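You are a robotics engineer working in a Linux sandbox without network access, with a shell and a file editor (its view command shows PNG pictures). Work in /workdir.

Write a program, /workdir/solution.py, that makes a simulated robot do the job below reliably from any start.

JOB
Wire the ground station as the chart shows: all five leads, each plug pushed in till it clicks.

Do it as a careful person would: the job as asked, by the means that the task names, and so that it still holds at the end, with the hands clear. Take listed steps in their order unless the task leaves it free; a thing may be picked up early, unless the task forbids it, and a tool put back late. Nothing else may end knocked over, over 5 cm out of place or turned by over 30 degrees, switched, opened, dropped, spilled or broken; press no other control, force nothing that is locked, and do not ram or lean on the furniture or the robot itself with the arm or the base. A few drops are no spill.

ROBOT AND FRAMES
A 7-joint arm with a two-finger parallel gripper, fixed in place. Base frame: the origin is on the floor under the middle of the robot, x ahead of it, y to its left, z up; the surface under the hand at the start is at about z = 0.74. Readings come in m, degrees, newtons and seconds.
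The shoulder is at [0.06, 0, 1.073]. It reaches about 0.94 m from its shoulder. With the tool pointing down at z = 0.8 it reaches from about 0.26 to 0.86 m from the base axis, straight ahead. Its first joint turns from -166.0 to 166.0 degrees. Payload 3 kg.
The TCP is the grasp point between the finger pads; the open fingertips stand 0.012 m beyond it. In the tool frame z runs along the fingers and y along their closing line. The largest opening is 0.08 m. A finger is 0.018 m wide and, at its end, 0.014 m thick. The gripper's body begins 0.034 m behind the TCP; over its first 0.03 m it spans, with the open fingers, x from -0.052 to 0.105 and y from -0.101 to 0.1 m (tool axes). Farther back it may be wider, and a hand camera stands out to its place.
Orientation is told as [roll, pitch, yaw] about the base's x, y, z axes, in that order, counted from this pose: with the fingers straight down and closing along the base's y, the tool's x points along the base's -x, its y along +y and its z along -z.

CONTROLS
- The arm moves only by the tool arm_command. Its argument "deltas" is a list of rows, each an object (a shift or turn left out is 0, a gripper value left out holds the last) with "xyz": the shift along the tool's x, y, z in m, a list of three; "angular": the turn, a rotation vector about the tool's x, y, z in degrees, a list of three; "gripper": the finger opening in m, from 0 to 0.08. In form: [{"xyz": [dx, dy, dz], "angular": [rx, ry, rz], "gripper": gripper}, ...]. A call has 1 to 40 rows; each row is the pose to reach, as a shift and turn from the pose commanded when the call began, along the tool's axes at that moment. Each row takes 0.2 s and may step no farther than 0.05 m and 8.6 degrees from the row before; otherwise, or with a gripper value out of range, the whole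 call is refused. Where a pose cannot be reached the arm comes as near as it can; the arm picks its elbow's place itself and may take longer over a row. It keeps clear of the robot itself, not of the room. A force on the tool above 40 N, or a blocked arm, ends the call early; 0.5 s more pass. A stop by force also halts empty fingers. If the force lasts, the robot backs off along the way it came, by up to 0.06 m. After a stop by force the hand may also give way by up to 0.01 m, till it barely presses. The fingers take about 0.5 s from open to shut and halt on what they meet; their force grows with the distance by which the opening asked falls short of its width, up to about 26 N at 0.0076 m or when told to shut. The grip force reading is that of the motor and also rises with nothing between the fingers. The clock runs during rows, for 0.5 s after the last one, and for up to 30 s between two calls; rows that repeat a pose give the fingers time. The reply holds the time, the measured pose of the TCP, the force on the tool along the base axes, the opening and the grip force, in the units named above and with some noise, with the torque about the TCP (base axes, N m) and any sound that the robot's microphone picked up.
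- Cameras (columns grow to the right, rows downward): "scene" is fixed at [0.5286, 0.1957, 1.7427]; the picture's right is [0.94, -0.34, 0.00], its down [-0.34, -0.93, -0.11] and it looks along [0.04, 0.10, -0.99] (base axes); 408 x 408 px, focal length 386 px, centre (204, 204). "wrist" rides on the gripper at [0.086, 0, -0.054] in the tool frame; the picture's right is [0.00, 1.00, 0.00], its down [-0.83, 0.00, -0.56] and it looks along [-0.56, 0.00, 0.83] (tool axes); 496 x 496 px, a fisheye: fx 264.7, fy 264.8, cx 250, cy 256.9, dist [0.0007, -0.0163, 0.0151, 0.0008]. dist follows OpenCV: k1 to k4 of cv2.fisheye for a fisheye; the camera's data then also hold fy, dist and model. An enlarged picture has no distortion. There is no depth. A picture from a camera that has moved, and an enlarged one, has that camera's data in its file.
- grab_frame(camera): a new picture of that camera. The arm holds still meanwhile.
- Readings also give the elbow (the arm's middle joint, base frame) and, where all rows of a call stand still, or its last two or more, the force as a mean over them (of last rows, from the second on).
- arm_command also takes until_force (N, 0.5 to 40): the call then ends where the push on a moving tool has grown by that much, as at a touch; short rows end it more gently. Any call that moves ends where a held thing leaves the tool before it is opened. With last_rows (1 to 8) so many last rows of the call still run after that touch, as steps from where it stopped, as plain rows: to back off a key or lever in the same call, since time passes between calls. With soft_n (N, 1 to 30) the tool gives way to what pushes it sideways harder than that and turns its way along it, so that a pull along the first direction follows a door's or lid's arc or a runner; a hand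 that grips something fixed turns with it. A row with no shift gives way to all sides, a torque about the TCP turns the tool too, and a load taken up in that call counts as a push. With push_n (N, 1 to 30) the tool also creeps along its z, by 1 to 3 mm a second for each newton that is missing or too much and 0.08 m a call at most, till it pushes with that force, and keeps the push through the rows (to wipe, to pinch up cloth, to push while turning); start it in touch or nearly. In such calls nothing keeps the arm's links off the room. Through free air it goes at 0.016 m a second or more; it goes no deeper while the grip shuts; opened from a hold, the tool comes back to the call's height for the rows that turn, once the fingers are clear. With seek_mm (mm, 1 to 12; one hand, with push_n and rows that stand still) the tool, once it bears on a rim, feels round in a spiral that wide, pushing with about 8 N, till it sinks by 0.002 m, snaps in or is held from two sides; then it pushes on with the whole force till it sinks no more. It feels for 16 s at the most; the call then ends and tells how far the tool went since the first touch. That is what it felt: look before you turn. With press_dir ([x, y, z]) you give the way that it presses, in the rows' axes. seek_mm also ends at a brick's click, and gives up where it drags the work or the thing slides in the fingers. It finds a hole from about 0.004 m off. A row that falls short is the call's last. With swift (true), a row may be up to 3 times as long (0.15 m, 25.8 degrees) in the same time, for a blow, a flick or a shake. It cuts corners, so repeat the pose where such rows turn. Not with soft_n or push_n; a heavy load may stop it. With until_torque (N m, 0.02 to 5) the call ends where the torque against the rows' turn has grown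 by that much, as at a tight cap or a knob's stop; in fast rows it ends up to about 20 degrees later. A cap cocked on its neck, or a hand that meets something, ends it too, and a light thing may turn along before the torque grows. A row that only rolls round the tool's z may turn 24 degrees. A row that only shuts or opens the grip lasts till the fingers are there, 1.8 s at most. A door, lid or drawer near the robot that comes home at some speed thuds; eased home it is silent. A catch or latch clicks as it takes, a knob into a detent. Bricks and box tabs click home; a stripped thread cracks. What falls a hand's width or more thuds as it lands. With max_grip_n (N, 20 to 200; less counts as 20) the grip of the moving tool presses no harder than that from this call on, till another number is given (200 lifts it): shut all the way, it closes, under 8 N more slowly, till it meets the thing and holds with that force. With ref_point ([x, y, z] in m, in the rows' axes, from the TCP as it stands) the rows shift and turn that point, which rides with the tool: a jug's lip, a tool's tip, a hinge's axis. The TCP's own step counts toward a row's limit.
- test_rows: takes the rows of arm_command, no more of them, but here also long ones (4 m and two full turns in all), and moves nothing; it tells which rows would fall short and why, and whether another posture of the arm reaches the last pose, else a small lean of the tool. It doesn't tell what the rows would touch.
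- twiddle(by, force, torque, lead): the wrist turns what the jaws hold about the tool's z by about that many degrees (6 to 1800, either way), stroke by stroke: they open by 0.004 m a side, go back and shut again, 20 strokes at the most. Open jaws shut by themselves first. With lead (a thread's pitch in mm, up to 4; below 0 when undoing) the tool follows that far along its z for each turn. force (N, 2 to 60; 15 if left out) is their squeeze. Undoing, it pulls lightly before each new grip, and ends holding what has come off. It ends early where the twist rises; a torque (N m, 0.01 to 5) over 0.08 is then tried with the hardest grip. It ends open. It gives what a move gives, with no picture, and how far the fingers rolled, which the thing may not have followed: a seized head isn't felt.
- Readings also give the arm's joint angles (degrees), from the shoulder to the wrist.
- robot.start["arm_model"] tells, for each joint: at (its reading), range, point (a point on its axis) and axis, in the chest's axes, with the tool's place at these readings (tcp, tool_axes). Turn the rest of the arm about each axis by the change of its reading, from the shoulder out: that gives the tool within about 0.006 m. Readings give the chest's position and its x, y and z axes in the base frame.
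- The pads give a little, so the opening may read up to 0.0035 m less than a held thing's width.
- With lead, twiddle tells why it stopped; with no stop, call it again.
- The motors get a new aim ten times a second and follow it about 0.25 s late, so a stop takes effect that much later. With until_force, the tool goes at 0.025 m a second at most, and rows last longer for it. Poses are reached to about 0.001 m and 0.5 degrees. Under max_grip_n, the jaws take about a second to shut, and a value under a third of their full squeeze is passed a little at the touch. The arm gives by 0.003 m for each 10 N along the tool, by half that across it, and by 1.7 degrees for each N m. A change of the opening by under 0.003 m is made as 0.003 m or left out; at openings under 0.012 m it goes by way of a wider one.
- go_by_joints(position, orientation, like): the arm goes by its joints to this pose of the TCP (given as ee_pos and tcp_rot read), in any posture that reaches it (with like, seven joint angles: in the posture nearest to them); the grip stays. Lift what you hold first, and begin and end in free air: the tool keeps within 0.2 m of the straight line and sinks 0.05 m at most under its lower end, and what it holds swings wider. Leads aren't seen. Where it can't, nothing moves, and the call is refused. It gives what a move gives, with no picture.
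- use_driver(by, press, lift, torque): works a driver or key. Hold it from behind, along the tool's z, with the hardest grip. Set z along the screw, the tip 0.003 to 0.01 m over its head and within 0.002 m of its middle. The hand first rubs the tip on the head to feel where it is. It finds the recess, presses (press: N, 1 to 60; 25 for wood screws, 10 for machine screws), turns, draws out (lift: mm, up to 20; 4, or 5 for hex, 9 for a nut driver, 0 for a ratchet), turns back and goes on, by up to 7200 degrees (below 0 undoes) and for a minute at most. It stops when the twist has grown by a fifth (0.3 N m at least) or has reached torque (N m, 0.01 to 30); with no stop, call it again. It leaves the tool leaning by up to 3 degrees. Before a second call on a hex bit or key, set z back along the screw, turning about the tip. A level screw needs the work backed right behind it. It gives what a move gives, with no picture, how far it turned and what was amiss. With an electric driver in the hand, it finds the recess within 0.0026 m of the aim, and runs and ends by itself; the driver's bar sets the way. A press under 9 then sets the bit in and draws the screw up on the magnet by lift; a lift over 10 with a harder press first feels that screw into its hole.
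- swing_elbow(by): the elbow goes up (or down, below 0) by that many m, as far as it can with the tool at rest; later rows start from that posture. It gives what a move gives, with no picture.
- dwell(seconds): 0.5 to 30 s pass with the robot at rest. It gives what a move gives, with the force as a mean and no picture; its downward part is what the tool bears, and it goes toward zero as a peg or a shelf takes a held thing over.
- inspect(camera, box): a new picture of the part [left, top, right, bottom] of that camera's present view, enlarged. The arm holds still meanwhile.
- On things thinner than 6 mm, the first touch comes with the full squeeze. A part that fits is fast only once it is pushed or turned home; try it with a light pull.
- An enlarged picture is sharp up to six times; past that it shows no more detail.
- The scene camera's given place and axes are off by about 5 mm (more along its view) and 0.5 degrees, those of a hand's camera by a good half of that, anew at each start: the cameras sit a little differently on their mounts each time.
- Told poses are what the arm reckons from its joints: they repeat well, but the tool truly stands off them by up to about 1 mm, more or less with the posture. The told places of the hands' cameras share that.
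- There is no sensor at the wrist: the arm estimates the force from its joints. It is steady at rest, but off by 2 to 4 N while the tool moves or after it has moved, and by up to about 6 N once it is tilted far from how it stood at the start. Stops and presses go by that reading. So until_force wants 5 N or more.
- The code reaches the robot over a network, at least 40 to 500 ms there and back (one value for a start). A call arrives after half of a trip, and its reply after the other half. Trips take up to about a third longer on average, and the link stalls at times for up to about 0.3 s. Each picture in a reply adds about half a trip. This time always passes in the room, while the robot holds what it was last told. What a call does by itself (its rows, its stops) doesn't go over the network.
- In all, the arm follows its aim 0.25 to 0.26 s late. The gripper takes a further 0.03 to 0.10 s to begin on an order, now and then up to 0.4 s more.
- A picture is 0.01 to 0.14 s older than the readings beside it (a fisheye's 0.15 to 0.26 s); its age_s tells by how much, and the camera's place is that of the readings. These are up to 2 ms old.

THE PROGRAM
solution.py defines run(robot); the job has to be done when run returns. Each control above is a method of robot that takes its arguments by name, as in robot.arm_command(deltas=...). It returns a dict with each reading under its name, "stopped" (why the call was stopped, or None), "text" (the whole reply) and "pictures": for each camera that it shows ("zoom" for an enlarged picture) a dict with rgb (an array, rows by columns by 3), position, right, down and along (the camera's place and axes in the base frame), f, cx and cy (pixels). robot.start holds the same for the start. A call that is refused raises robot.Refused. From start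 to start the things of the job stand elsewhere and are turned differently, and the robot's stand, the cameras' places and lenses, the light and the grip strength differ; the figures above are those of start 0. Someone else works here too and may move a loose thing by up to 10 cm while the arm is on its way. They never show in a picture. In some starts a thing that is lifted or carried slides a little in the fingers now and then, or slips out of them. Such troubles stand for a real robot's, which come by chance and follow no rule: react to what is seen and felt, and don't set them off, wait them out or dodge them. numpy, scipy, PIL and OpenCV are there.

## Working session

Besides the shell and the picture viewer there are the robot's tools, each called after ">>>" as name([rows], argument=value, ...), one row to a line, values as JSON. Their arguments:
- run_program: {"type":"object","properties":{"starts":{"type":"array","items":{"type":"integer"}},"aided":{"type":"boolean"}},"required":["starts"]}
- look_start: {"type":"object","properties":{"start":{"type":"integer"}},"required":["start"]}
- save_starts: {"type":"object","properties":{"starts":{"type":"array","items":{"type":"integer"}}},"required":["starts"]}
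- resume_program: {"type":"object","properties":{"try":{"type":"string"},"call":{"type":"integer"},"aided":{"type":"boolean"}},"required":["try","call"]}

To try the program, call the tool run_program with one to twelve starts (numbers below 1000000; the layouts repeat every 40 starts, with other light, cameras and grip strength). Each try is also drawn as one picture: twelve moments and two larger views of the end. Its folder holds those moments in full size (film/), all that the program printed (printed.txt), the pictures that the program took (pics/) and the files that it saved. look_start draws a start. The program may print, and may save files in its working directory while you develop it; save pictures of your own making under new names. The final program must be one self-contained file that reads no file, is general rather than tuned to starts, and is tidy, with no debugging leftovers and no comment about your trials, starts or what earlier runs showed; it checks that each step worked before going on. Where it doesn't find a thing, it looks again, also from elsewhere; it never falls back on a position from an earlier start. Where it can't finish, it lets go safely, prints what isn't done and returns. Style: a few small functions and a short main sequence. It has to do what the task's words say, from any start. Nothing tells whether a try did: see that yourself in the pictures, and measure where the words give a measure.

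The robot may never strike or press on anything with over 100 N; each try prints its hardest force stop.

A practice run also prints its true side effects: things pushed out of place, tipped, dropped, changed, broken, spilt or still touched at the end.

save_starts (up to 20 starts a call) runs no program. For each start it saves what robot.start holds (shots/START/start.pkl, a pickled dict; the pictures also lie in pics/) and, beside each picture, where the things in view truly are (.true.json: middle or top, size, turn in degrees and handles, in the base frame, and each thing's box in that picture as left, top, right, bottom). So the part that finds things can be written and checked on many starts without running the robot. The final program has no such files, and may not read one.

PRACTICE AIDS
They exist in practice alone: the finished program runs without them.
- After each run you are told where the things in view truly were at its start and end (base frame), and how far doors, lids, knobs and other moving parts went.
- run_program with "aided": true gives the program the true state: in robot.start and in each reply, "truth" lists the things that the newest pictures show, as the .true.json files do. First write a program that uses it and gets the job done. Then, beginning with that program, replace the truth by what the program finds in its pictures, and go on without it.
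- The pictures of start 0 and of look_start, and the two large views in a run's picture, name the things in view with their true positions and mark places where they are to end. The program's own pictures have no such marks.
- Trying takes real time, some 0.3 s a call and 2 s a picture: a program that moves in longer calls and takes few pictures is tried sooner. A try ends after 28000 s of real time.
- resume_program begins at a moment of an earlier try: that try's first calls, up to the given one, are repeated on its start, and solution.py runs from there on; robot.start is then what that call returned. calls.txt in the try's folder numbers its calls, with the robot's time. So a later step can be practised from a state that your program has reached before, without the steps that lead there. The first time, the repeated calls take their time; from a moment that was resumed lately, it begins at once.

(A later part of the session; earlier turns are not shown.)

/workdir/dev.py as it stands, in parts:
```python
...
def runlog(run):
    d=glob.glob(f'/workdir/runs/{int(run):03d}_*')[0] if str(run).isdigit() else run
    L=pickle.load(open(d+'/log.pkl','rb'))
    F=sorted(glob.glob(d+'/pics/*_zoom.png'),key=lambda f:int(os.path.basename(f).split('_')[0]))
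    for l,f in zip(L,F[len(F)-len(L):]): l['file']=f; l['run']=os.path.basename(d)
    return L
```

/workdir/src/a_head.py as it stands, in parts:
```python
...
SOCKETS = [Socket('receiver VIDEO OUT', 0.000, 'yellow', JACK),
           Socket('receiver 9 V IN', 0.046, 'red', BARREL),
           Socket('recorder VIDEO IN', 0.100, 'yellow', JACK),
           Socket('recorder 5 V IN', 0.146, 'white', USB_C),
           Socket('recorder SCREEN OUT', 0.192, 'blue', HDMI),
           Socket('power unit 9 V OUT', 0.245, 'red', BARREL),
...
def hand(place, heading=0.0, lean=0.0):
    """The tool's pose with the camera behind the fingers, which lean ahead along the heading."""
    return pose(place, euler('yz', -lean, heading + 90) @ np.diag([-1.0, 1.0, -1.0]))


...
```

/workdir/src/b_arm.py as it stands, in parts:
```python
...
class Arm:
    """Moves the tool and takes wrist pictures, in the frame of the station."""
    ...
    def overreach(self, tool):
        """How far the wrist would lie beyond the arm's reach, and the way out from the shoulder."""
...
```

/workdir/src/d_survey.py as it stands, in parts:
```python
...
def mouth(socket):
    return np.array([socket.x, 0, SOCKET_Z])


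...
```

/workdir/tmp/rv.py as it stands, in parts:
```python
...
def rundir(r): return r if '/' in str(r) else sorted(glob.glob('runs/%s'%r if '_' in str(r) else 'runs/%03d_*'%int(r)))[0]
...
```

```bash
cd /workdir && grep -v "!!" runs/022_start48/lines.txt | cut -c1-170 | head -9; grep "!!" runs/022_start48/printed.txt | head -8 | cut -c1-200; grep "!!" runs/022_start73/printed.txt | head -4| cut -c1-200; cat > tmp/t13.py <<'E'
from rv import *
for run in ('022_start48','022_start73','022_start70'):
    l=runlog(rundir(run))[-1]; arm=Arm.__new__(Arm); arm.frame=l['frame']
    print(run,l['frame'][:3,3].round(3),[[round(arm.overreach(hand(mouth(s)+(0,-0.008,0.007),0,lean))[0]*1e3) for lean in (0,6)] for s in SOCKETS])
    print(l['mount'][:3,3].round(4),Rotation.from_matrix(l['mount'][:3,:3]).as_rotvec(degrees=True).round(2))
E
./py tmp/t13.py
```

```text
r0 n38 9 bla (482,-106,6) h26 s1.16 c0.2 a-3 | dz 0.5 gap 1.6 MISS | --
r1 n57 4 blu (359,-63,6) h16 s1.03 c0.2 a-3 | dz 0.5 gap -0.7 | bac 33.4 own 0.98 oth 0.01 hei 1.00 pit 1.00 pus 0.07 OK
r2 n87 8 blu (395,-50,6) h-41 s1.03 c4.4 a-7 m20 l10 | dz 0.7 gap -0.9 | bac 36.3 own 0.95 oth 0.00 hei 3.2 pit -4.0 pus -5.6 OK
r3 n120 0 yel (0,-89,4) h11 s1.29 c0.8 a-3 l6 | dz 0.6 gap -1.5 | bac 37.3 own 0.75 oth 0.00 hei 0.50 pit 5.0 dep -8.2 pus -0.81 OK
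r4 n154 2 yel (67,-54,5) h-21 s1.27 c0.8 a-3 m10 l3 | dz 0.2 gap -1.3 | own 0.80 oth 0.00 hei 0.25 pit 2.0 dep -8.3 pus -0.77 OK
r5 n186 5 red (163,-88,6) h-15 s1.27 c0.2 a-3 | dz 0.6 gap -1.3 | own 0.93 oth 0.00 hei -4.7 pit 13.0 dep -7.6 pus -0.56 dep -4.1 pus -1.6 dep -4.4 pus 1.9 dep -4.6 pus -
r6 n322 5 red (135,-80,6) h13 s1.26 c0.2 a-3 | dz 0.8 gap -1.1 | own 0.92 oth 0.00 hei 0.50 pit 5.0 dep -6.2 pus -0.08 OK
r7 n353 1 red (184,-96,5) h-68 s1.18 c2.0 a-3 m20 l3 | dz 0.6 gap -1.1 | bac 9.9 own 0.86 oth 0.00 hei 1.8 pit 15.0 dep -7.9 dep -12.4 dep -8.6 dep -12.8 dep -8.0 dep -16
r8 n471 1 red (167,-106,5) h-15 s1.28 c0.4 a-3 l3 | dz 0.8 gap -1.3 | own 0.92 oth 0.00 hei 0.25 pit 4.0 dep -5.8 pus -0.83 OK
   !! call 43 stopped in row 1: the force on the tool passed its limit at 40 N (the readings are from after the stop); the commanded pose is now the measured one [-1.5, 0.4, 0.4]
   !! reach 212 an: row 5 (row 5: the arm is stretched; short by 0.003 m and 0.0 degrees)
   !! reach 228 an: row 6 (row 6: the arm is stretched; short by 0.003 m and 0.0 degrees)
   !! reach 244 an: row 6 (row 6: the arm is stretched; short by 0.004 m and 0.0 degrees)
   !! reach 260 an: row 6 (row 6: the arm is stretched; short by 0.003 m and 0.0 degrees)
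   !! reach 275 an: row 6 (row 6: the arm is stretched; short by 0.004 m and 0.0 degrees)
   !! reach 288 an: row 6 (row 6: the arm is stretched; short by 0.004 m and 0.0 degrees)
   !! reach 304 an: row 5 (row 5: the arm is stretched; short by 0.004 m and 0.0 degrees)
   !! reach 58 an: row 4 (row 4: the arm is stretched; short by 0.002 m and 3.0 degrees)
   !! reach 63 an: row 1 (row 1: the arm is stretched; short by 0.003 m and 0.0 degrees)
   !! reach 72 an: row 4 (row 4: the arm is stretched; short by 0.002 m and 3.0 degrees)
   !! reach 75 an: row 2 (row 2: the arm is stretched; short by 0.003 m and 0.0 degrees)
022_start48 [0.423 0.731 0.738] [[17, -1], [4, -15], [-9, -28], [-17, -37], [-23, -42], [-25, -45], [-25, -45], [-22, -41], [-14, -33], [-3, -22]]
[-0.0021 -0.0001 -0.0033] [-0.01  0.1   0.02]
022_start73 [0.492 0.589 0.74 ] [[-68, -87], [-73, -93], [-76, -96], [-75, -95], [-72, -91], [-64, -83], [-54, -73], [-42, -60], [-21, -39], [0, -18]]
[-0.0016  0.001   0.0043] [0.02 0.31 0.1 ]
022_start70 [0.353 0.659 0.738] [[-77, -95], [-92, -110], [-106, -125], [-115, -134], [-121, -141], [-125, -144], [-124, -143], [-120, -139], [-110, -129], [-98, -117]]
[ 0.0002 -0.0004  0.0002] [-0.1   0.17 -0.04]
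```

```bash
cd /workdir; ls; wc -l src/*; cat src/a_head.py src/b_arm.py
```

```text
b.sh
base0.py
base1.py
build.sh
dev.py
last.sh
pics
py
runs
shots
solution.py
src
start0
tmp
  110 src/a_head.py
   67 src/aided1.py
  121 src/b_arm.py
   45 src/c_station.py
   21 src/collect.py
  127 src/d_survey.py
   43 src/dbg.py
   33 src/dbg2.py
  263 src/e_leads.py
  169 src/f_plan.py
  201 src/g_act.py
    1 src/quiet.py
   10 src/t3.py
   38 src/t4.py
   29 src/test2.py
    1 src/verbose.py
 1279 total
"""Wires the ground station: five leads, each plug pushed into its socket till it clicks.

Lengths are in metres and angles in degrees. Past the survey, everything is planned in the
station's frame: the origin lies on the table under the first socket, x runs along the row of
boxes, y into their front and z up. A heading of 0 points straight at that front.
"""
import itertools
import re
from collections import namedtuple

import cv2
import numpy as np
from scipy import ndimage
from scipy.optimize import least_squares
from scipy.spatial.transform import Rotation

MM = 0.001
X, Y, Z = np.eye(3)
TABLE, SHOULDER = 0.74, np.array([0.06, 0, 1.073])

# Kinds of plug: its body, its metal nose, and the white bezel of the socket that takes it.
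Kind = namedtuple('Kind', 'round width height body nose nose_width nose_height bezel')
JACK = Kind(True, 10 * MM, 10 * MM, 27 * MM, 13 * MM, 3.5 * MM, 3.5 * MM, (12.2 * MM, 12.2 * MM))
BARREL = Kind(True, 11 * MM, 11 * MM, 28 * MM, 9 * MM, 5.5 * MM, 5.5 * MM, (13.2 * MM, 13.2 * MM))
USB_C = Kind(False, 13 * MM, 8 * MM, 23 * MM, 6.5 * MM, 8.3 * MM, 2.5 * MM, (15.3 * MM, 10.2 * MM))
USB_A = Kind(False, 17 * MM, 9 * MM, 27 * MM, 8.5 * MM, 12 * MM, 4.5 * MM, (19.2 * MM, 11.2 * MM))
HDMI = Kind(False, 21 * MM, 11 * MM, 29 * MM, 8.5 * MM, 14 * MM, 4.5 * MM, (23.4 * MM, 13.3 * MM))
RELIEF, CABLE = 9 * MM, 4 * MM

# The chart: each socket, its place along the row, and the lead and plug that it gets.
Socket = namedtuple('Socket', 'name x colour kind')
SOCKETS = [Socket('receiver VIDEO OUT', 0.000, 'yellow', JACK),
           Socket('receiver 9 V IN', 0.046, 'red', BARREL),
           Socket('recorder VIDEO IN', 0.100, 'yellow', JACK),
           Socket('recorder 5 V IN', 0.146, 'white', USB_C),
           Socket('recorder SCREEN OUT', 0.192, 'blue', HDMI),
           Socket('power unit 9 V OUT', 0.245, 'red', BARREL),
           Socket('power unit 5 V OUT', 0.291, 'white', USB_A),
           Socket('power unit 12 V OUT', 0.337, 'black', BARREL),
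           Socket('monitor SCREEN IN', 0.398, 'blue', HDMI),
           Socket('monitor 12 V IN', 0.450, 'black', BARREL)]
SOCKET_Z, BOX_TOP, BOX_DEPTH = 0.036, 0.062, 0.064
BOXES = {'red': (-0.025, 0.071), 'grey': (0.076, 0.216), 'green': (0.221, 0.361),
         'black': (0.366, 0.481)}


# ---------------------------------------------------------------- frames and pictures

def pose(place=(0, 0, 0), turn=np.eye(3)):
    matrix = np.eye(4)
    matrix[:3, :3], matrix[:3, 3] = turn, place
    return matrix


def euler(order, *angles):
    return Rotation.from_euler(order, np.squeeze(angles), degrees=True).as_matrix()


def apply(matrix, points):
    return np.asarray(points) @ matrix[:3, :3].T + matrix[:3, 3]


def yaw_of(frame):
    return np.degrees(np.arctan2(frame[1, 0], frame[0, 0]))


def hand(place, heading=0.0, lean=0.0):
    """The tool's pose with the camera behind the fingers, which lean ahead along the heading."""
    return pose(place, euler('yz', -lean, heading + 90) @ np.diag([-1.0, 1.0, -1.0]))


def ramp(value, low, high):
    return np.clip((value - low) / (high - low), 0, 1)


class View:
    """A picture with its camera, whose told pose is corrected by `mount` and put into `frame`."""

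    def __init__(self, picture, frame=np.eye(4), mount=np.eye(4)):
        self.picture = picture
        axes = np.array([picture['right'], picture['down'], picture['along']]).T
        self.camera = np.linalg.inv(frame) @ pose(picture['position'], axes) @ mount
        self.eye = self.camera[:3, 3]

    def project(self, points):
        lens = self.picture
        local = (np.asarray(points) - self.eye) @ self.camera[:3, :3]
        if lens.get('model') == 'fisheye':
            radius = np.maximum(np.hypot(local[..., 0], local[..., 1]), 1e-9)
            angle = np.minimum(np.arctan2(radius, local[..., 2]), 1.5)
            scale = angle * np.polyval([*lens['dist'][::-1], 1], angle ** 2) / radius
        else:
            scale = 1 / np.maximum(local[..., 2], 1e-6)
        focal = np.array([lens['f'], lens.get('fy', lens['f'])])
        return local[..., :2] * scale[..., None] * focal + (lens['cx'], lens['cy'])

    def sample(self, points):
        """The colours seen at a grid of points, black where they lie outside the picture."""
        pixels = np.clip(self.project(points), -1e4, 1e4).astype(np.float32)
        return cv2.remap(self.picture['rgb'].astype(np.float32), pixels, None, cv2.INTER_LINEAR)


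def grid(origin, across, columns, down, rows):
    return origin + columns[None, :, None] * across + rows[:, None, None] * down


def span(half, step):
    count = int(round(half / step))
    return np.arange(-count, count + 1) * step


# ---------------------------------------------------------------- the arm

def heading_of(tool):
    """The tool's heading, counted within the range that the wrist can turn through."""
    return (np.degrees(np.arctan2(-tool[1, 1], -tool[0, 1])) + 150) % 360 - 150


def between(start, end, step):
    """Poses from start to end, no farther apart than `step` and than a row may turn."""
    swing = heading_of(end) - heading_of(start)
    tilt = Rotation.from_matrix(start[:3, :3].T @ euler('z', -swing) @ end[:3, :3]).as_rotvec()
    shift = end[:3, 3] - start[:3, 3]
    turn = abs(swing) + np.degrees(np.linalg.norm(tilt))
    count = max(1, int(np.ceil(max(np.linalg.norm(shift) / step, turn / 8) - 1e-6)))
    return [pose(start[:3, 3] + part * shift, euler('z', part * swing) @ start[:3, :3]
                 @ Rotation.from_rotvec(part * tilt).as_matrix())
            for part in np.arange(1, count + 1) / count]


def shifted(tool, by):
    return pose(by) @ tool


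class Arm:
    """Moves the tool and takes wrist pictures, in the frame of the station."""

    def __init__(self, robot):
        self.robot, self.reading = robot, robot.start
        self.frame, self.mount, self.tip = np.eye(4), np.eye(4), np.eye(4)
        self.command = self.measured
        self.lens = robot.start['pictures']['wrist']
        self.camera = np.linalg.inv(self.command) @ View(self.lens).camera
        self.heard = []

    @property
    def told(self):
        turn = euler('xyz', self.reading['tcp_rot']) @ np.diag([-1.0, 1.0, -1.0])
        return pose(self.reading['ee_pos'], turn)

    @property
    def measured(self):
        return np.linalg.inv(self.frame) @ self.told @ self.tip

    @property
    def gap(self):
        return self.reading['finger_gap']

    def calibrate(self, frame, mount, tip):
        """Sets the station's frame, and how the camera and the fingers are off their told poses."""
        self.command = np.linalg.inv(frame) @ self.frame @ self.command @ np.linalg.inv(self.tip) @ tip
        self.frame, self.mount, self.tip = frame, mount, tip

    def overreach(self, tool):
        """How far the wrist would lie beyond the arm's reach, and the way out from the shoulder."""
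        tool = self.frame @ tool
        outward = (tool[:3, 3] - SHOULDER) * (1, 1, 0)
        outward /= np.linalg.norm(outward)
        aside = outward - (outward @ tool[:3, 2]) * tool[:3, 2]
        wrist = tool[:3, 3] - 0.207 * tool[:3, 2] - 0.088 * aside / np.linalg.norm(aside)
        return np.linalg.norm(wrist - SHOULDER) - 0.708, outward @ self.frame[:3, :3]

    def within_reach(self, tool):
        excess, outward = self.overreach(tool)
        return shifted(tool, -max(excess, 0) * outward)

    def listen(self, reply):
        """Notes the sounds of plugs: a snap as one goes home, a pop as one comes out."""
        for line in reply['text'].splitlines():
            if line.startswith('heard'):
                self.heard += re.findall('snap|pop', line)
        return reply

    def send(self, path, grip=None, **options):
        """One call along the path; tells whether it ran to its end."""
        steps = [self.tip @ np.linalg.inv(self.command) @ point @ np.linalg.inv(self.tip) for point in path]
        rows = [{'xyz': step[:3, 3].tolist(),
                 'angular': Rotation.from_matrix(step[:3, :3]).as_rotvec(degrees=True).tolist()}
                for step in steps]
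        if grip is not None:
            rows = [dict(row, gripper=float(grip)) for row in rows]
        self.reading = self.listen(self.robot.arm_command(deltas=rows, **options))
        ended = self.reading['stopped'] or 'out of reach' in self.reading['text']
        self.command = self.measured if ended else path[-1]
        return not ended

    def move(self, *targets, step=0.03, rest=0, **options):
        """Goes through the targets and stays for `rest` rows; tells whether nothing stopped it."""
        path = [self.command]
        for target in targets:
            path += between(path[-1], target, step)
        path = path[1:] + [path[-1]] * rest
        return all(self.send(path[first:first + 20], **options) for first in range(0, len(path), 20))

    def trim(self, target, within=0.3 * MM):
        """Takes out what the tool's measured place is still off the target."""
        for _ in range(3):
            error = target[:3, 3] - self.measured[:3, 3]
            if not within < np.linalg.norm(error) < 5 * MM:
                break
            self.move(shifted(self.command, error), rest=1)

    def view(self, picture):
        return View(picture, self.frame, self.mount)

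    def look(self, points):
        """An enlarged wrist picture of the given points."""
        camera = self.told @ self.camera
        lens = dict(self.lens, position=camera[:3, 3], right=camera[:3, 0], down=camera[:3, 1],
                    along=camera[:3, 2])
        pixels = self.view(lens).project(np.reshape(points, (-1, 3)))
        size = np.array(lens['rgb'].shape[1::-1]) - 1
        half = np.clip(np.ptp(pixels, axis=0).max() / 2, 42, size.min() // 2)
        middle = np.clip((pixels.min(0) + pixels.max(0)) / 2, half, size - half)
        box = [int(value) for value in (*(middle - half), *(middle + half))]
        return self.view(self.listen(self.robot.inspect(camera='wrist', box=box))['pictures']['zoom'])


def corners(centre, half):
    return np.asarray(centre) + (np.indices((2, 2, 2)).reshape(3, -1).T * 2 - 1) * half
```

```bash
cd /workdir; cat src/g_act.py; cat src/dbg.py src/dbg2.py src/quiet.py; cat b.sh build.sh
```

```text
# ---------------------------------------------------------------- handling the plugs

CARRY_Z, ROUNDS = 0.066, 45
# Where to feel for a socket's mouth, in millimetres across and up from the first guess.
PROBES = [(0, 0), (0, 1.5), (0, -1.5), (1.3, 0), (-1.3, 0), (0, 3), (0, -3)]


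def at_height(tool, height):
    return shifted(tool, (height - tool[2, 3]) * Z)


def let_go(arm, width):
    """Opens the fingers and takes the hand up."""
    arm.move(arm.command, rest=1, grip=min(width + 0.012, 0.08))
    arm.move(at_height(arm.command, 0.09), step=0.015)


def take(arm, grasp):
    """Shuts the fingers on the plug or its cable; tells whether they hold something that wide."""
    above = at_height(grasp.entry, max(grasp.entry[2, 3] + 0.018, 0.056))
    if not arm.move(at_height(grasp.entry, 0.1), above, rest=1, step=0.04, grip=grasp.opening):
        return False
    arm.trim(above, 0.5 * MM)
    lag = arm.command[:3, 3] - above[:3, 3]
    for target in (grasp.entry, at_height(grasp.tool, grasp.entry[2, 3]), grasp.tool):
        if not any(arm.move(shifted(target, lag), step=0.003, until_force=9) for _ in range(2)):
            break
    if np.linalg.norm((arm.measured - grasp.tool)[:3, 3]) > 5.5 * MM:
        return False
    arm.move(arm.command, grip=0)
    width = CABLE if grasp.by_cable else grasp.plug.kind.width
    return -2.5 * MM < arm.gap - width < 0.5 * MM


def lying_in_hand(arm, plug):
    """The plug as the shut fingers have lined it up."""
    tool = arm.measured
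    turn = euler('z', heading_of(tool))
    along = (plug.pose - tool)[:3, 3] @ turn[:, 1]
    height = plug.pose[2, 3] if plug.pose[2, 3] > plug.kind.height / 2 + 2.5 * MM else plug.kind.height / 2
    return plug._replace(pose=at_height(pose(tool[:3, 3] + along * turn[:, 1], turn), height))


def back_out(arm, scene, plug, entry):
    """Draws the held plug back from under any cable that its nose would take along."""
    across, along, height = apply(np.linalg.inv(plug.pose), scene.points).T
    tip = plug.kind.body / 2 + plug.kind.nose
    over = ((abs(across) < plug.kind.width / 2 + 3 * MM) & (along < tip + 4 * MM)
            & (along > (entry - plug.pose)[:3, 3] @ plug.pose[:3, 1])
            & (height > np.where(np.isin(scene.colours, (plug.colour, 'white', 'black')), 15 * MM, 4 * MM)))
    if over.sum() >= 8:
        far = tip + 8 * MM - np.percentile(along[over], 10)
        report(back=far / MM)
        raised = shifted(arm.command, 3 * MM * Z)
        arm.move(raised, shifted(raised, -far * plug.pose[:3, 1]), step=0.004, until_force=7)


def check_hold(arm, plug):
    """Looks at the held plug; gives its likely poses, none if it is not there alone."""
    view = LeadView(arm.look(apply(plug.pose, corners((0, 0, 0), (0.02, 0.028, 0.008)))))
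    body, slip = plug_parts(plug.kind)[:1], np.eye(4)
    for heights, pitches in ((range(-6, 10), range(-16, 17, 4)), (span(1, 0.25), span(3, 1))):
        slip = best_outline([view], plug, body, [slip @ pose(height * MM * Z, euler('x', pitch))
                                                 for height in heights for pitch in pitches])
    outline = silhouette(view, body, plug.pose @ slip)
    shares = {colour: cv2.mean(layer, outline)[0] for colour, layer in zip(COLOURS, view.colours)}
    own = shares.pop(plug.colour)
    shares.pop('black', None)
    height, pitch = slip[2, 3], np.degrees(np.arcsin(slip[2, 1]))
    report(own=own, other=max(shares.values()), height=height / MM, pitch=pitch)
    if own < 0.3 or max(shares.values()) > 0.25:
        return []
    if abs(height) < 2 * MM and abs(pitch) < 7:
        return [plug.pose]
    return [plug.pose, plug.pose @ slip]


def push_once(arm, kind, home):
    """Pushes the held plug at its socket; `home` is the tool's pose with the plug in."""
    before = shifted(home, -(kind.nose + 4 * MM) * Y)
    arm.move(shifted(arm.command, min((before - arm.command)[1, 3], 0) * Y), before, step=0.01, rest=1)
    arm.trim(before)
    lag = arm.command[:3, 3] - before[:3, 3]
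    arm.move(shifted(arm.command, 2 * MM * Y))
    first = len(arm.heard)
    if kind.round:
        arm.move(shifted(home, lag - (kind.nose - 5 * MM) * Y), step=0.8 * MM, until_force=11)
        report(depth=(arm.measured - home)[1, 3] / MM)
    if not kind.round or (arm.measured - home)[1, 3] > 1.3 * MM - kind.nose:
        arm.move(shifted(home, lag + 5.5 * MM * Y), step=1.2 * MM, until_force=23)
        report(pushed=(arm.measured - home)[1, 3] / MM)
    arm.move(shifted(arm.command, (arm.measured - arm.command)[1, 3] * Y))
    return arm.heard[first:][-1:] == ['snap']


def push_in(arm, kind, guesses):
    """Tries each guess of the tool's pose at home, then round about it, till the plug clicks."""
    earlier = list(arm.heard)
    done = any(arm.gap > kind.width - 3 * MM and push_once(arm, kind, shifted(home, MM * (across * X + up * Z)))
               for across, up in PROBES for home in guesses)
    if not done:
        arm.move(shifted(arm.command, -(kind.nose + 0.01) * Y), step=0.01)
    arm.heard = earlier
    return done


def lay_down(arm, target, width):
    """Sets what is held down at the tool's pose `target`."""
    arm.move(at_height(arm.command, CARRY_Z), at_height(target, CARRY_Z), shifted(target, 0.015 * Z), step=0.015)
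    arm.move(shifted(target, MM * Z), step=0.003, until_force=9)
    let_go(arm, width)


def draw_clear(arm, scene, grasp):
    """Draws a plug by its cable to a place with more room."""
    target = parking(arm, scene, grasp.plug, arm.command, True)
    low = low_hand(target[:3, 3] * (1, 1, 0), heading_of(target), lean_of(target))
    arm.move(shifted(arm.command, 0.004 * Z), shifted(low, 0.004 * Z), step=0.004, until_force=7)
    let_go(arm, CABLE)


def plug_in(arm, scene, grasp, socket):
    """Takes a loose plug to its socket; tells whether it clicked home."""
    if not take(arm, grasp):
        let_go(arm, grasp.opening - 0.012)
        return False
    if grasp.by_cable:
        draw_clear(arm, scene, grasp)
        return False
    start, plug = arm.measured, lying_in_hand(arm, grasp.plug)
    held, lean = np.linalg.inv(start) @ plug.pose, lean_of(start)
    showing_place = arm.within_reach(hand((socket.x, -0.1, CARRY_Z), 0, lean - 10))
    back_out(arm, scene, plug, grasp.entry)
    if arm.move(at_height(arm.command, CARRY_Z), showing_place, step=0.02, rest=1):
        guesses = [seated(socket).pose @ np.linalg.inv(seen) @ arm.measured
                   for seen in check_hold(arm, plug._replace(pose=arm.measured @ held))]
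        if (guesses and arm.move(shifted(guesses[0], (0, -socket.kind.nose - 0.02, 0.017)), step=0.015)
                and push_in(arm, socket.kind, guesses)):
            let_go(arm, socket.kind.width)
            return True
    if arm.gap > 2 * MM:
        lay_down(arm, parking(arm, scene, plug, start, False), socket.kind.width)
    else:
        let_go(arm, socket.kind.width)
    return False


def push_again(arm, scene, socket):
    """Takes a plug that hangs in its socket unclicked and pushes it in anew."""
    lean = next((lean for lean in (0, 3, 6, 10) if arm.overreach(hand(mouth(socket), 0, lean))[0] < 0), 13)
    home = hand(seated(socket).pose[:3, 3] + (0, -3 * MM, 4 * MM), 0, lean)
    tool = shifted(home, -scene.outs[socket] * Y)
    if not take(arm, Grasp(0, seated(socket), tool, tool, socket.kind.width + 0.016, False)):
        let_go(arm, socket.kind.width)
        return False
    if push_in(arm, socket.kind, [home]):
        let_go(arm, socket.kind.width)
        return True
    lay_down(arm, low_hand((socket.x, -0.11, 0), 0, lean), socket.kind.width)
    return False


def still_home(scene, clicked, pops):
    """Of the sockets whose plugs have clicked, those that have kept them."""
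    kept = sorted(clicked, key=scene.outs.get)[:max(len(clicked) - pops, 0)]
    return {socket for socket in kept if scene.outs[socket] < 3.5 * MM}


def wire(arm):
    """Plugs in one end after another, looking the table over each time; gives the sockets done."""
    clicked, tried, blind = set(), [], 0
    for turn in range(ROUNDS + 1):
        scene = make_out(scan(arm, (0, 0.012, -0.012)[turn % 3] + 0.03 * blind))
        clicked = still_home(scene, clicked, arm.heard.count('pop'))
        arm.heard = []
        if len(clicked) == len(SOCKETS) or blind == 3 or turn == ROUNDS:
            break
        hanging = [socket for socket in SOCKETS if scene.outs[socket] < np.inf and socket not in clicked]
        grasp, socket = (None, hanging[0]) if hanging else choose(arm, scene, tried)
        blind = blind + 1 if socket is None else 0
        if socket is None:
            continue
        if plug_in(arm, scene, grasp, socket) if grasp else push_again(arm, scene, socket):
            clicked.add(socket)
        elif grasp:
            tried.append(grasp)
    return clicked


def run(robot):
    arm = Arm(robot)
    if not find_station(arm):
        print('Not done: the ground station was not found, and no lead is plugged in.')
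        return
    clicked = wire(arm)
    for socket in SOCKETS:
        if socket not in clicked:
            print(f'Not done: the {socket.colour} lead is not plugged into {socket.name}.')
    print(f'{len(clicked)} of {len(SOCKETS)} plugs have clicked home.')

# ---- development only
import pickle, time
LOG=[]; _look=Arm.look; _send=Arm.send; _adjust=adjust; _sight=sight_sockets
def _truth(arm,T):
    out=[]
    for t in T or []:
        if 'plug' in t['name']:
            yaw=np.degrees(np.arctan2(arm.frame[1,0],arm.frame[0,0]))
            out.append(dict(colour=t['name'].split()[0],c=apply(np.linalg.inv(arm.frame),t['centre']),heading=(t['yaw']-yaw+180)%360-180,tilt=t['tilt'],size=t['size']))
    return out
class Spy:
    def __init__(s,robot): s._r=robot; s.start=robot.start; s.Refused=robot.Refused; s.n=0; s.truth=None; s.arm=None
    def __getattr__(s,name):
        def call(**kw):
            r=getattr(s._r,name)(**kw); s.n+=1
            if r.get('pictures'): s.truth=r.get('truth')
            return r
        return call
def look(arm,points):
    import sys
    v=_look(arm,points)
    LOG.append(dict(n=arm.robot.n,tag=sys._getframe(1).f_code.co_name,frame=arm.frame.copy(),mount=arm.mount.copy(),tool=arm.measured,gap=arm.gap,truth=_truth(arm,arm.robot.truth),note=dict(NOTE)))
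    return v
NOTE={}
Arm.look=look
HEARD=[]
def send(arm,path,grip=None,**o):
    ok=_send(arm,path,grip,**o)
    for l in arm.reading['text'].splitlines():
        if l.startswith('heard') and l!='heard: snap': ROUND.append('<%s@%d>'%(l[7:],arm.robot.n))
    st=arm.reading['stopped']
    if st and 'as much as was asked' not in st: print('   !! call',arm.robot.n,st[:150],arm.reading['wrist_force'])
    elif 'out of reach' in arm.reading['text']: print('   !! reach',arm.robot.n,[l for l in arm.reading['text'].splitlines() if 'out of reach' in l][0][44:])
    elif ok and np.linalg.norm(arm.measured[:3,3]-path[-1][:3,3])>0.009: print('   !! short',arm.robot.n,arm.measured[:3,3]-path[-1][:3,3])
    return ok
Arm.send=send
def adjust(arm,s):
    e=_adjust(arm,s); NOTE['cal']=(len(s),e); SIGHT[:]=[(p,t,{k:v for k,v in pic.items() if k!='rgb'},px) for p,t,pic,px in s]; return e
SIGHT=[]
def dump():
    pickle.dump(LOG,open('log.pkl','wb')); pickle.dump(SIGHT,open('sight.pkl','wb'))
np.set_printoptions(suppress=True,precision=4,legacy='1.25')

# ---- development only
ROUND=[]; SCENES=[]
def report(**k): ROUND.append(' '.join('%s %.2f'%(a[:3],b) if abs(b)<1.2 else '%s %.1f'%(a[:3],b) for a,b in k.items()))
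def _wrap(name,after):
    f=globals()[name]
    def g(*a,**k):
        r=f(*a,**k); after(r,*a); return r
    globals()[name]=g
def _scene(r,views):
    NOTE['round']=NOTE.get('round',-1)+1; SCENES.append(dict(points=r.points.astype(np.float32),colours=r.colours,plugs=[(p.colour,tuple(p.kind),p.pose,p.score) for p in r.plugs],outs=list(r.outs.values()),n=LOG[-1]['n']))
_wrap('make_out',_scene)
def _choose(r,arm,scene,tried):
    g,s=r
    if g is None: print('   nothing to take; plugs',[(p.colour,(p.pose[:3,3]*1e3).round(),round(p.score,2)) for p in scene.plugs]); return
    p=g.plug; d=apply(np.linalg.inv(p.pose),g.tool[:3,3])*1e3; e=(g.entry-g.tool)[:3,3]*1e3
    SCENES[-1]['grasp']=(g.tool,g.entry,g.opening)
    ROUND.append('%d %s (%d,%d,%.0f) h%d s%.2f c%.1f%s'%(SOCKETS.index(s),p.colour[:3],*p.pose[:3,3]*1e3,yaw_of(p.pose),p.score,g.cost,' CABLE' if g.by_cable else '')+' a%d'%round(d[1])+(' m%d'%round(heading_of(g.tool)-yaw_of(p.pose)) if abs(heading_of(g.tool)-yaw_of(p.pose))>1 else '')+(' l%d'%round(lean_of(g.tool)) if lean_of(g.tool)>1 else '')+(' z%.0f'%(g.tool[2,3]*1e3) if g.tool[2,3]>0.015 else '')+(' e(%d,%d,%d)'%tuple(e) if e.any() else ''))
_wrap('choose',_choose)
_wrap('take',lambda r,arm,g: ROUND.append('| dz %.1f gap %.1f%s |'%((arm.measured-g.tool)[2,3]*1e3,(arm.gap-(CABLE if g.by_cable else g.plug.kind.width))*1e3,'' if r else ' MISS')))
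_wrap('parking',lambda r,arm,sc,p,t,d: ROUND.append('park (%d,%d)'%tuple(apply(r@np.linalg.inv(t),p.pose[:3,3])[:2]*1e3)))
def _done(r,arm,*a):
    LINES.append(('r%d n%d '%(NOTE['round'],SCENES[-1]['n'])+' '.join(ROUND)+(' OK' if r else ' --')+(' POP' if 'pop' in arm.heard else ''),r and not any(x[0]=='<' for x in ROUND) and sum(x.startswith('dep') for x in ROUND)<=1 and sum(x.startswith('pus') for x in ROUND)==1)); ROUND.clear()
    if VERBOSE or not LINES[-1][1]: print(LINES[-1][0])
LINES=[]; ROUNDS=22
_wrap('plug_in',_done); _wrap('push_again',lambda r,arm,sc,s:(ROUND.insert(0,'AGAIN %d out %.1f'%(SOCKETS.index(s),sc.outs[s]*1e3)),_done(r,arm)))
_run=run
def run(robot):
    robot=Spy(robot); t0=time.time()
    try: _run(robot)
    finally:
        dump(); pickle.dump(SCENES,open('scenes.pkl','wb')); open('lines.txt','w').write('\n'.join(l for l,_ in LINES))
        print('rounds',len(LINES),'cal %d %.2f'%(NOTE['cal'][0],NOTE['cal'][1]*1e3),'outs',np.round(np.array(SCENES[-1]['outs'])*1e3,1).tolist() if SCENES else '','real',round(time.time()-t0))
VERBOSE=False
#!/bin/bash
cd /workdir; ./build.sh a_head b_arm c_station d_survey e_leads f_plan g_act dbg dbg2 ${1:-quiet}
#!/bin/bash
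cd /workdir/src; cat "${@/%/.py}" > ../solution.py; cd ..; python3 -c "import solution"
```

```bash
cd /workdir; cat src/e_leads.py
```

```text
# ---------------------------------------------------------------- seeing the leads

COLOURS = ['yellow', 'red', 'white', 'blue', 'black']


def shades(rgb):
    """Each pixel's lightness, and its blue and its red against its green, on a log scale."""
    red, green, blue = np.moveaxis(np.log(cv2.GaussianBlur(rgb.astype(np.float32), (0, 0), 0.6) + 8), -1, 0)
    return np.dstack([red, blue - green, red - green])


def against_table(rgb):
    """The shades less those of the bare wood round about."""
    full = shades(rgb)
    small = full[::4, ::4]
    wood = (abs(small[..., 1] + 0.33) < 0.2) & (abs(small[..., 2] - 0.16) < 0.2) & (small[..., 0] > 4.5)
    table = middle = np.median(small[wood], 0) if wood.any() else np.float32([5.2, -0.3, 0.15])
    for _ in range(3):
        wood = (abs(small - table) < (0.45, 0.09, 0.07)).all(2)[..., None].astype(np.float32)
        weight = cv2.GaussianBlur(wood, (0, 0), 7)[..., None]
        table = (cv2.GaussianBlur(small * wood, (0, 0), 7) + 0.01 * middle) / (weight + 0.01)
    return full - cv2.resize(table, full.shape[1::-1])


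def lead_colours(rgb):
    """How much each pixel looks like each of the leads."""
    light, blue, red = np.moveaxis(against_table(rgb), -1, 0)
    cool = blue - red
    reddish, bluish = ramp(red, 0.15, 0.55), ramp(cool, 0.5, 0.7)
    return np.array([ramp(blue, -0.15, -0.52) * ramp(red, 0.35, 0.2) * ramp(light, -0.7, -0.5),
                     reddish,
                     ramp(cool, 0.1, 0.24) * ramp(light, -0.5, -0.3) * (1 - bluish),
                     bluish,
                     ramp(2.5 * cool - light, 0.5, 0.85) * ramp(light, -0.3, -0.5) * (1 - bluish) * ramp(cool, -0.2, -0.05)],
                    np.float32)


class LeadView(View):
    """A view that is sorted into the colours of the leads."""

    def __init__(self, view):
        self.__dict__.update(view.__dict__)
        self.colours = lead_colours(self.picture['rgb'])

    def likeness(self, points):
        """For each colour, how much of it is seen at a grid of points; NaN outside the picture."""
        pixels = np.clip(self.project(points), -1e4, 1e4).astype(np.float32)
        return np.array([cv2.remap(layer, pixels, None, cv2.INTER_LINEAR, borderValue=np.nan)
                         for layer in self.colours])


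def agreed(views, points):
    """The mean likeness over the views that show each point, and the least sign of any lead."""
    seen = np.array([view.likeness(points) for view in views])
    count = np.isfinite(seen[:, 0]).sum(0)
    least = np.nan_to_num(seen.sum(1), nan=9).min(0)
    return np.nansum(seen, 0) / np.maximum(count, 1), np.where(count > 1, least, 0)


def carve(views, flat, floor):
    """Points over a level grid that every view shows as part of a lead, and the colour of each."""
    points, colours = [], []
    for height in np.arange(2, 48, 3) * MM:
        layer = flat + height * Z
        mean, least = agreed(views, layer)
        solid = (least > 0.45) & (mean.max(0) > 0.55) & (layer[..., 1] < -0.004 - 0.55 * height)
        solid &= ~(floor & (mean.argmax(0) == COLOURS.index('black')))
        points.append(layer[solid])
        colours.append(ndimage.uniform_filter(mean * solid, (1, 3, 3)).argmax(0)[solid])
    return np.vstack(points), np.array(COLOURS)[np.concatenate(colours)]


# A plug's pose has its origin in the middle of its body, and its y axis out through its nose.
Plug = namedtuple('Plug', 'colour kind pose score')


def plug_parts(kind):
    """Points whose hulls make up a plug's body and its strain relief."""
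    turn = np.linspace(0, 2 * np.pi, 16, endpoint=False)
    circle = np.outer(np.cos(turn), X) + np.outer(np.sin(turn), Z)
    half, edge = np.array([kind.width, kind.body, kind.height]) / 2, 1.4 * MM
    if kind.round:
        body = [circle * (half[0] - less) + side * (half[1] - edge + less) * Y
                for side in (-1, 1) for less in (0, edge)]
    else:
        body = [corners((0, 0, 0), half - 0.6 * edge * (1 - axis)) for axis in (X, Y, Z)]
    relief = [circle * 3.5 * MM - half[1] * Y, circle * 2.7 * MM - (half[1] + RELIEF) * Y]
    return np.vstack(body), np.vstack(relief)


def silhouette(view, parts, place):
    mask = np.zeros(view.colours.shape[1:], np.uint8)
    for part in parts:
        pixels = np.clip(view.project(apply(place, part)), -1e3, 2e3)
        cv2.fillConvexPoly(mask, cv2.convexHull(np.int32(pixels * 16)), 255, cv2.LINE_8, 4)
    return mask


def taken_in(evidence, mask):
    return cv2.mean(evidence, mask)[0] * cv2.countNonZero(mask)


def showing(views, plug):
    return [view for view in views if np.isfinite(view.likeness(plug.pose[None, None, :3, 3])).all()]


def climb(score, steps):
    """Climbs from zero to a peak of the score, by ever smaller steps."""
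    x = np.zeros(steps.shape[1])
    best = score(x)
    for size in (2, 1, 0.5, 0.25):
        for _ in range(8):
            trials = x + size * np.vstack([steps, -steps])
            scores = [score(trial) for trial in trials]
            if max(scores) <= best:
                break
            x, best = trials[np.argmax(scores)], max(scores)
    return x


def refine_plug(views, plug):
    """Fits a loose plug's place, height and heading to the views that show it."""
    views, parts = showing(views, plug), plug_parts(plug.kind)
    evidence = []
    for view in views:
        own = view.colours[COLOURS.index(plug.colour)]
        table = np.clip(1 - 0.7 * view.colours.sum(0) - 0.3 * own, 0, 1)
        evidence.append((own - table) / max(cv2.countNonZero(silhouette(view, parts, plug.pose)), 1))

    def place(x):
        return plug.pose @ pose(x[:3] * MM, euler('z', x[3]))

    def score(x):
        trial = place(x)
        return sum(taken_in(signs, silhouette(view, parts, trial)) for view, signs in zip(views, evidence))

    sight = np.mean([view.eye for view in views], 0) - plug.pose[:3, 3]
    sight = sight @ plug.pose[:3, :3] / sight[2]
    return plug._replace(pose=place(climb(score, np.array([(1, 0, 0, 0), (0, 1, 0, 0), (*sight, 0), (0, 0, 0, 3)]))))


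def best_outline(views, plug, parts, moves):
    """Of the given moves of a plug, the one that lays its parts' outline on its colour's edges."""
    views, edges = showing(views, plug), []
    for view in views:
        own = view.colours[COLOURS.index(plug.colour)]
        blur = MM * view.picture['f'] / np.linalg.norm(plug.pose[:3, 3] - view.eye)
        edges.append(own - cv2.GaussianBlur(own, (0, 0), blur))
    return max(moves, key=lambda move: sum(taken_in(signs, silhouette(view, parts, plug.pose @ move))
                                           for view, signs in zip(views, edges)))


def seated(socket):
    return Plug(socket.colour, socket.kind, pose(mouth(socket) - socket.kind.body / 2 * Y), 1)


def stands_out(views, points, socket):
    """How far the plug at a socket is from home, by the points of its colour; infinite if none is there."""
    tail = points - mouth(socket) + (socket.kind.body + 6 * MM) * Y
    if np.sum((abs(tail) < (0.007, 0.009, 0.007)).all(1)) < 25:
        return np.inf
    aside, _, up = tail[(abs(tail) < (0.014, 0.009, 0.012)).all(1)].mean(0)
    moves = [pose(-out * Y) for out in np.arange(0, 6, 0.25) * MM]
    out = -best_outline(views, seated(socket), plug_parts(socket.kind), moves)[1, 3]
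    return max(out, abs(aside) - 0.5 * MM, abs(up - 2 * MM) - 3.5 * MM)


def plug_stencil(kind):
    """Points on and about a lying plug, with weights for showing its colour there."""
    wide, long = kind.width / 2, kind.body / 2
    along = np.linspace(-0.85, 0.85, 7) * long
    groups = [(1.0, [(x * (wide - 1.5 * MM), y) for x in (-1, 0, 1) for y in along]),
              (0.3, [(0, -long - y * MM) for y in (2, 5, 8, 11, 14)]),
              (-0.5, [(x * (wide + 2.5 * MM), y) for x in (-1, 1) for y in along]),
              (-0.4, [(x * wide, long + y * MM) for x in (-0.8, 0.8) for y in (3, 6)]
               + [(0, long + kind.nose + y * MM) for y in (3, 6, 9)]),
              (-0.2, [(x * max(wide - MM, 5.5 * MM), -long - y * MM) for x in (-1, 1) for y in (4, 8)])]
    return (np.array([point for _, points in groups for point in points]),
            np.array([weight / len(points) for weight, points in groups for _ in points]))


def find_plugs(views, flat, floor, sockets):
    """Plugs for the given sockets that lie at a level grid of millimetres, the likeliest first."""
    mean = agreed(views, flat)[0] * (flat[..., 1] < -0.008)
    mean[COLOURS.index('black'), floor] = 0
    headings, found = np.arange(-180, 180, 5), []
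    for colour, kind in dict.fromkeys((socket.colour, socket.kind) for socket in sockets):
        own = mean[COLOURS.index(colour)]
        likeness = np.pad(own + 0.4 * np.clip(mean.sum(0) - own, 0, 1), 40)
        cells = np.argwhere((cv2.blur(own, (7, 7)) > 0.5) & (cv2.blur(own, (41, 41)) < 0.6))
        points, weights = plug_stencil(kind)
        offsets = np.rint([points @ euler('z', heading)[:2, :2].T / MM for heading in headings]).astype(int) + 40
        scores = np.array([likeness[cells[:, :1] + offset[:, 1], cells[:, 1:] + offset[:, 0]] @ weights
                           for offset in offsets])
        while scores.size and scores.max() > 0.6:
            turn, cell = np.unravel_index(scores.argmax(), scores.shape)
            found.append(Plug(colour, kind, pose(flat[tuple(cells[cell])], euler('z', headings[turn])), scores.max()))
            scores[:, np.linalg.norm(cells - cells[cell], axis=1) < 4] = 0
    plugs = []
    for plug in sorted(found, key=lambda plug: -plug.score):
        wanted = sum(fits(plug, socket) for socket in sockets) > sum(fits(plug, other) for other in plugs)
        if wanted and not any(other.colour == plug.colour and overlap(other, plug) for other in plugs):
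            plugs.append(plug)
    return [refine_plug(views, plug) for plug in plugs]


def fits(plug, other):
    return (plug.colour, plug.kind) == (other.colour, other.kind)


def overlap(plug, other):
    across, along, _ = apply(np.linalg.inv(plug.pose), other.pose[:3, 3])
    return abs(across) < plug.kind.width / 2 + 3 * MM and abs(along) < plug.kind.body / 2 + 8 * MM


def follow_cable(points, plug):
    """Poses along the plug's cable, a centimetre apart, as far as it can be followed."""
    place = apply(plug.pose, -(plug.kind.body / 2 + RELIEF - 3 * MM) * Y)
    heading, poses = yaw_of(plug.pose), []
    for _ in range(14):
        near = points[np.linalg.norm((points - place)[:, :2], axis=1) < 0.02]
        support = {}
        for turn in range(-24, 25, 4):
            across, along, _ = ((near - place) @ euler('z', heading + turn)).T
            ahead = (abs(across) < 2.5 * MM) & (along < -4 * MM) & (along > -0.017)
            weight = len(np.unique((near[ahead, :2] / MM).round(), axis=0)) * (1 - abs(turn) / 100)
            support[weight] = heading + turn, near[ahead, 2]
        if max(support) < 3:
            break
        heading, heights = support[max(support)]
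        place = place - 0.01 * euler('z', heading) @ Y
        place[2] = CABLE / 2 if heights.min() < 3 * MM else np.median(heights)
        poses.append(pose(place, euler('z', heading)))
    return poses


# The leads as points with colours, the loose plugs, and how far out each socket's plug stands.
Scene = namedtuple('Scene', 'points colours plugs outs')


def scan(arm, shift):
    """Looks over the table in a zigzag, which `shift` moves back and aside."""
    stops = [(-0.01 + 0.105 * count, *((-0.12, -5) if count % 2 else (-0.06, -15))) for count in range(6)]
    views = []
    for x, y, lean in stops if arm.command[0, 3] < 0.25 else stops[::-1]:
        arm.move(arm.within_reach(hand((x + shift / 2, y - shift, 0.18), 0, lean)), rest=1, step=0.045, grip=0.06)
        middle, half = np.clip(1.15 * x - 0.02, 0.06, 0.52), 0.15 + abs(shift)
        views.append(LeadView(arm.look([(middle - half, -0.12, 0), (middle + half, -0.12, 0),
                                        (middle, -0.1 - half, 0), (middle, 0, 0.03)])))
    return views


def make_out(views):
    """What the views show of the leads."""
    field = grid(np.array([0.3, -0.15, 0]), X, span(0.38, MM), Y, span(0.15, MM))
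    dark = (agreed(views, field)[0][COLOURS.index('black')] > 0.5) & (field[..., 1] < -0.012)
    floor = ndimage.maximum_filter(ndimage.minimum_filter(dark, 33), 75)
    points, colours = carve(views, field[::2, ::2], floor[::2, ::2])
    outs = {socket: stands_out(views, points[colours == socket.colour], socket) for socket in SOCKETS}
    empty = [socket for socket in SOCKETS if outs[socket] == np.inf]
    return Scene(points, colours, find_plugs(views, field + 5 * MM * Z, floor, empty), outs)
```

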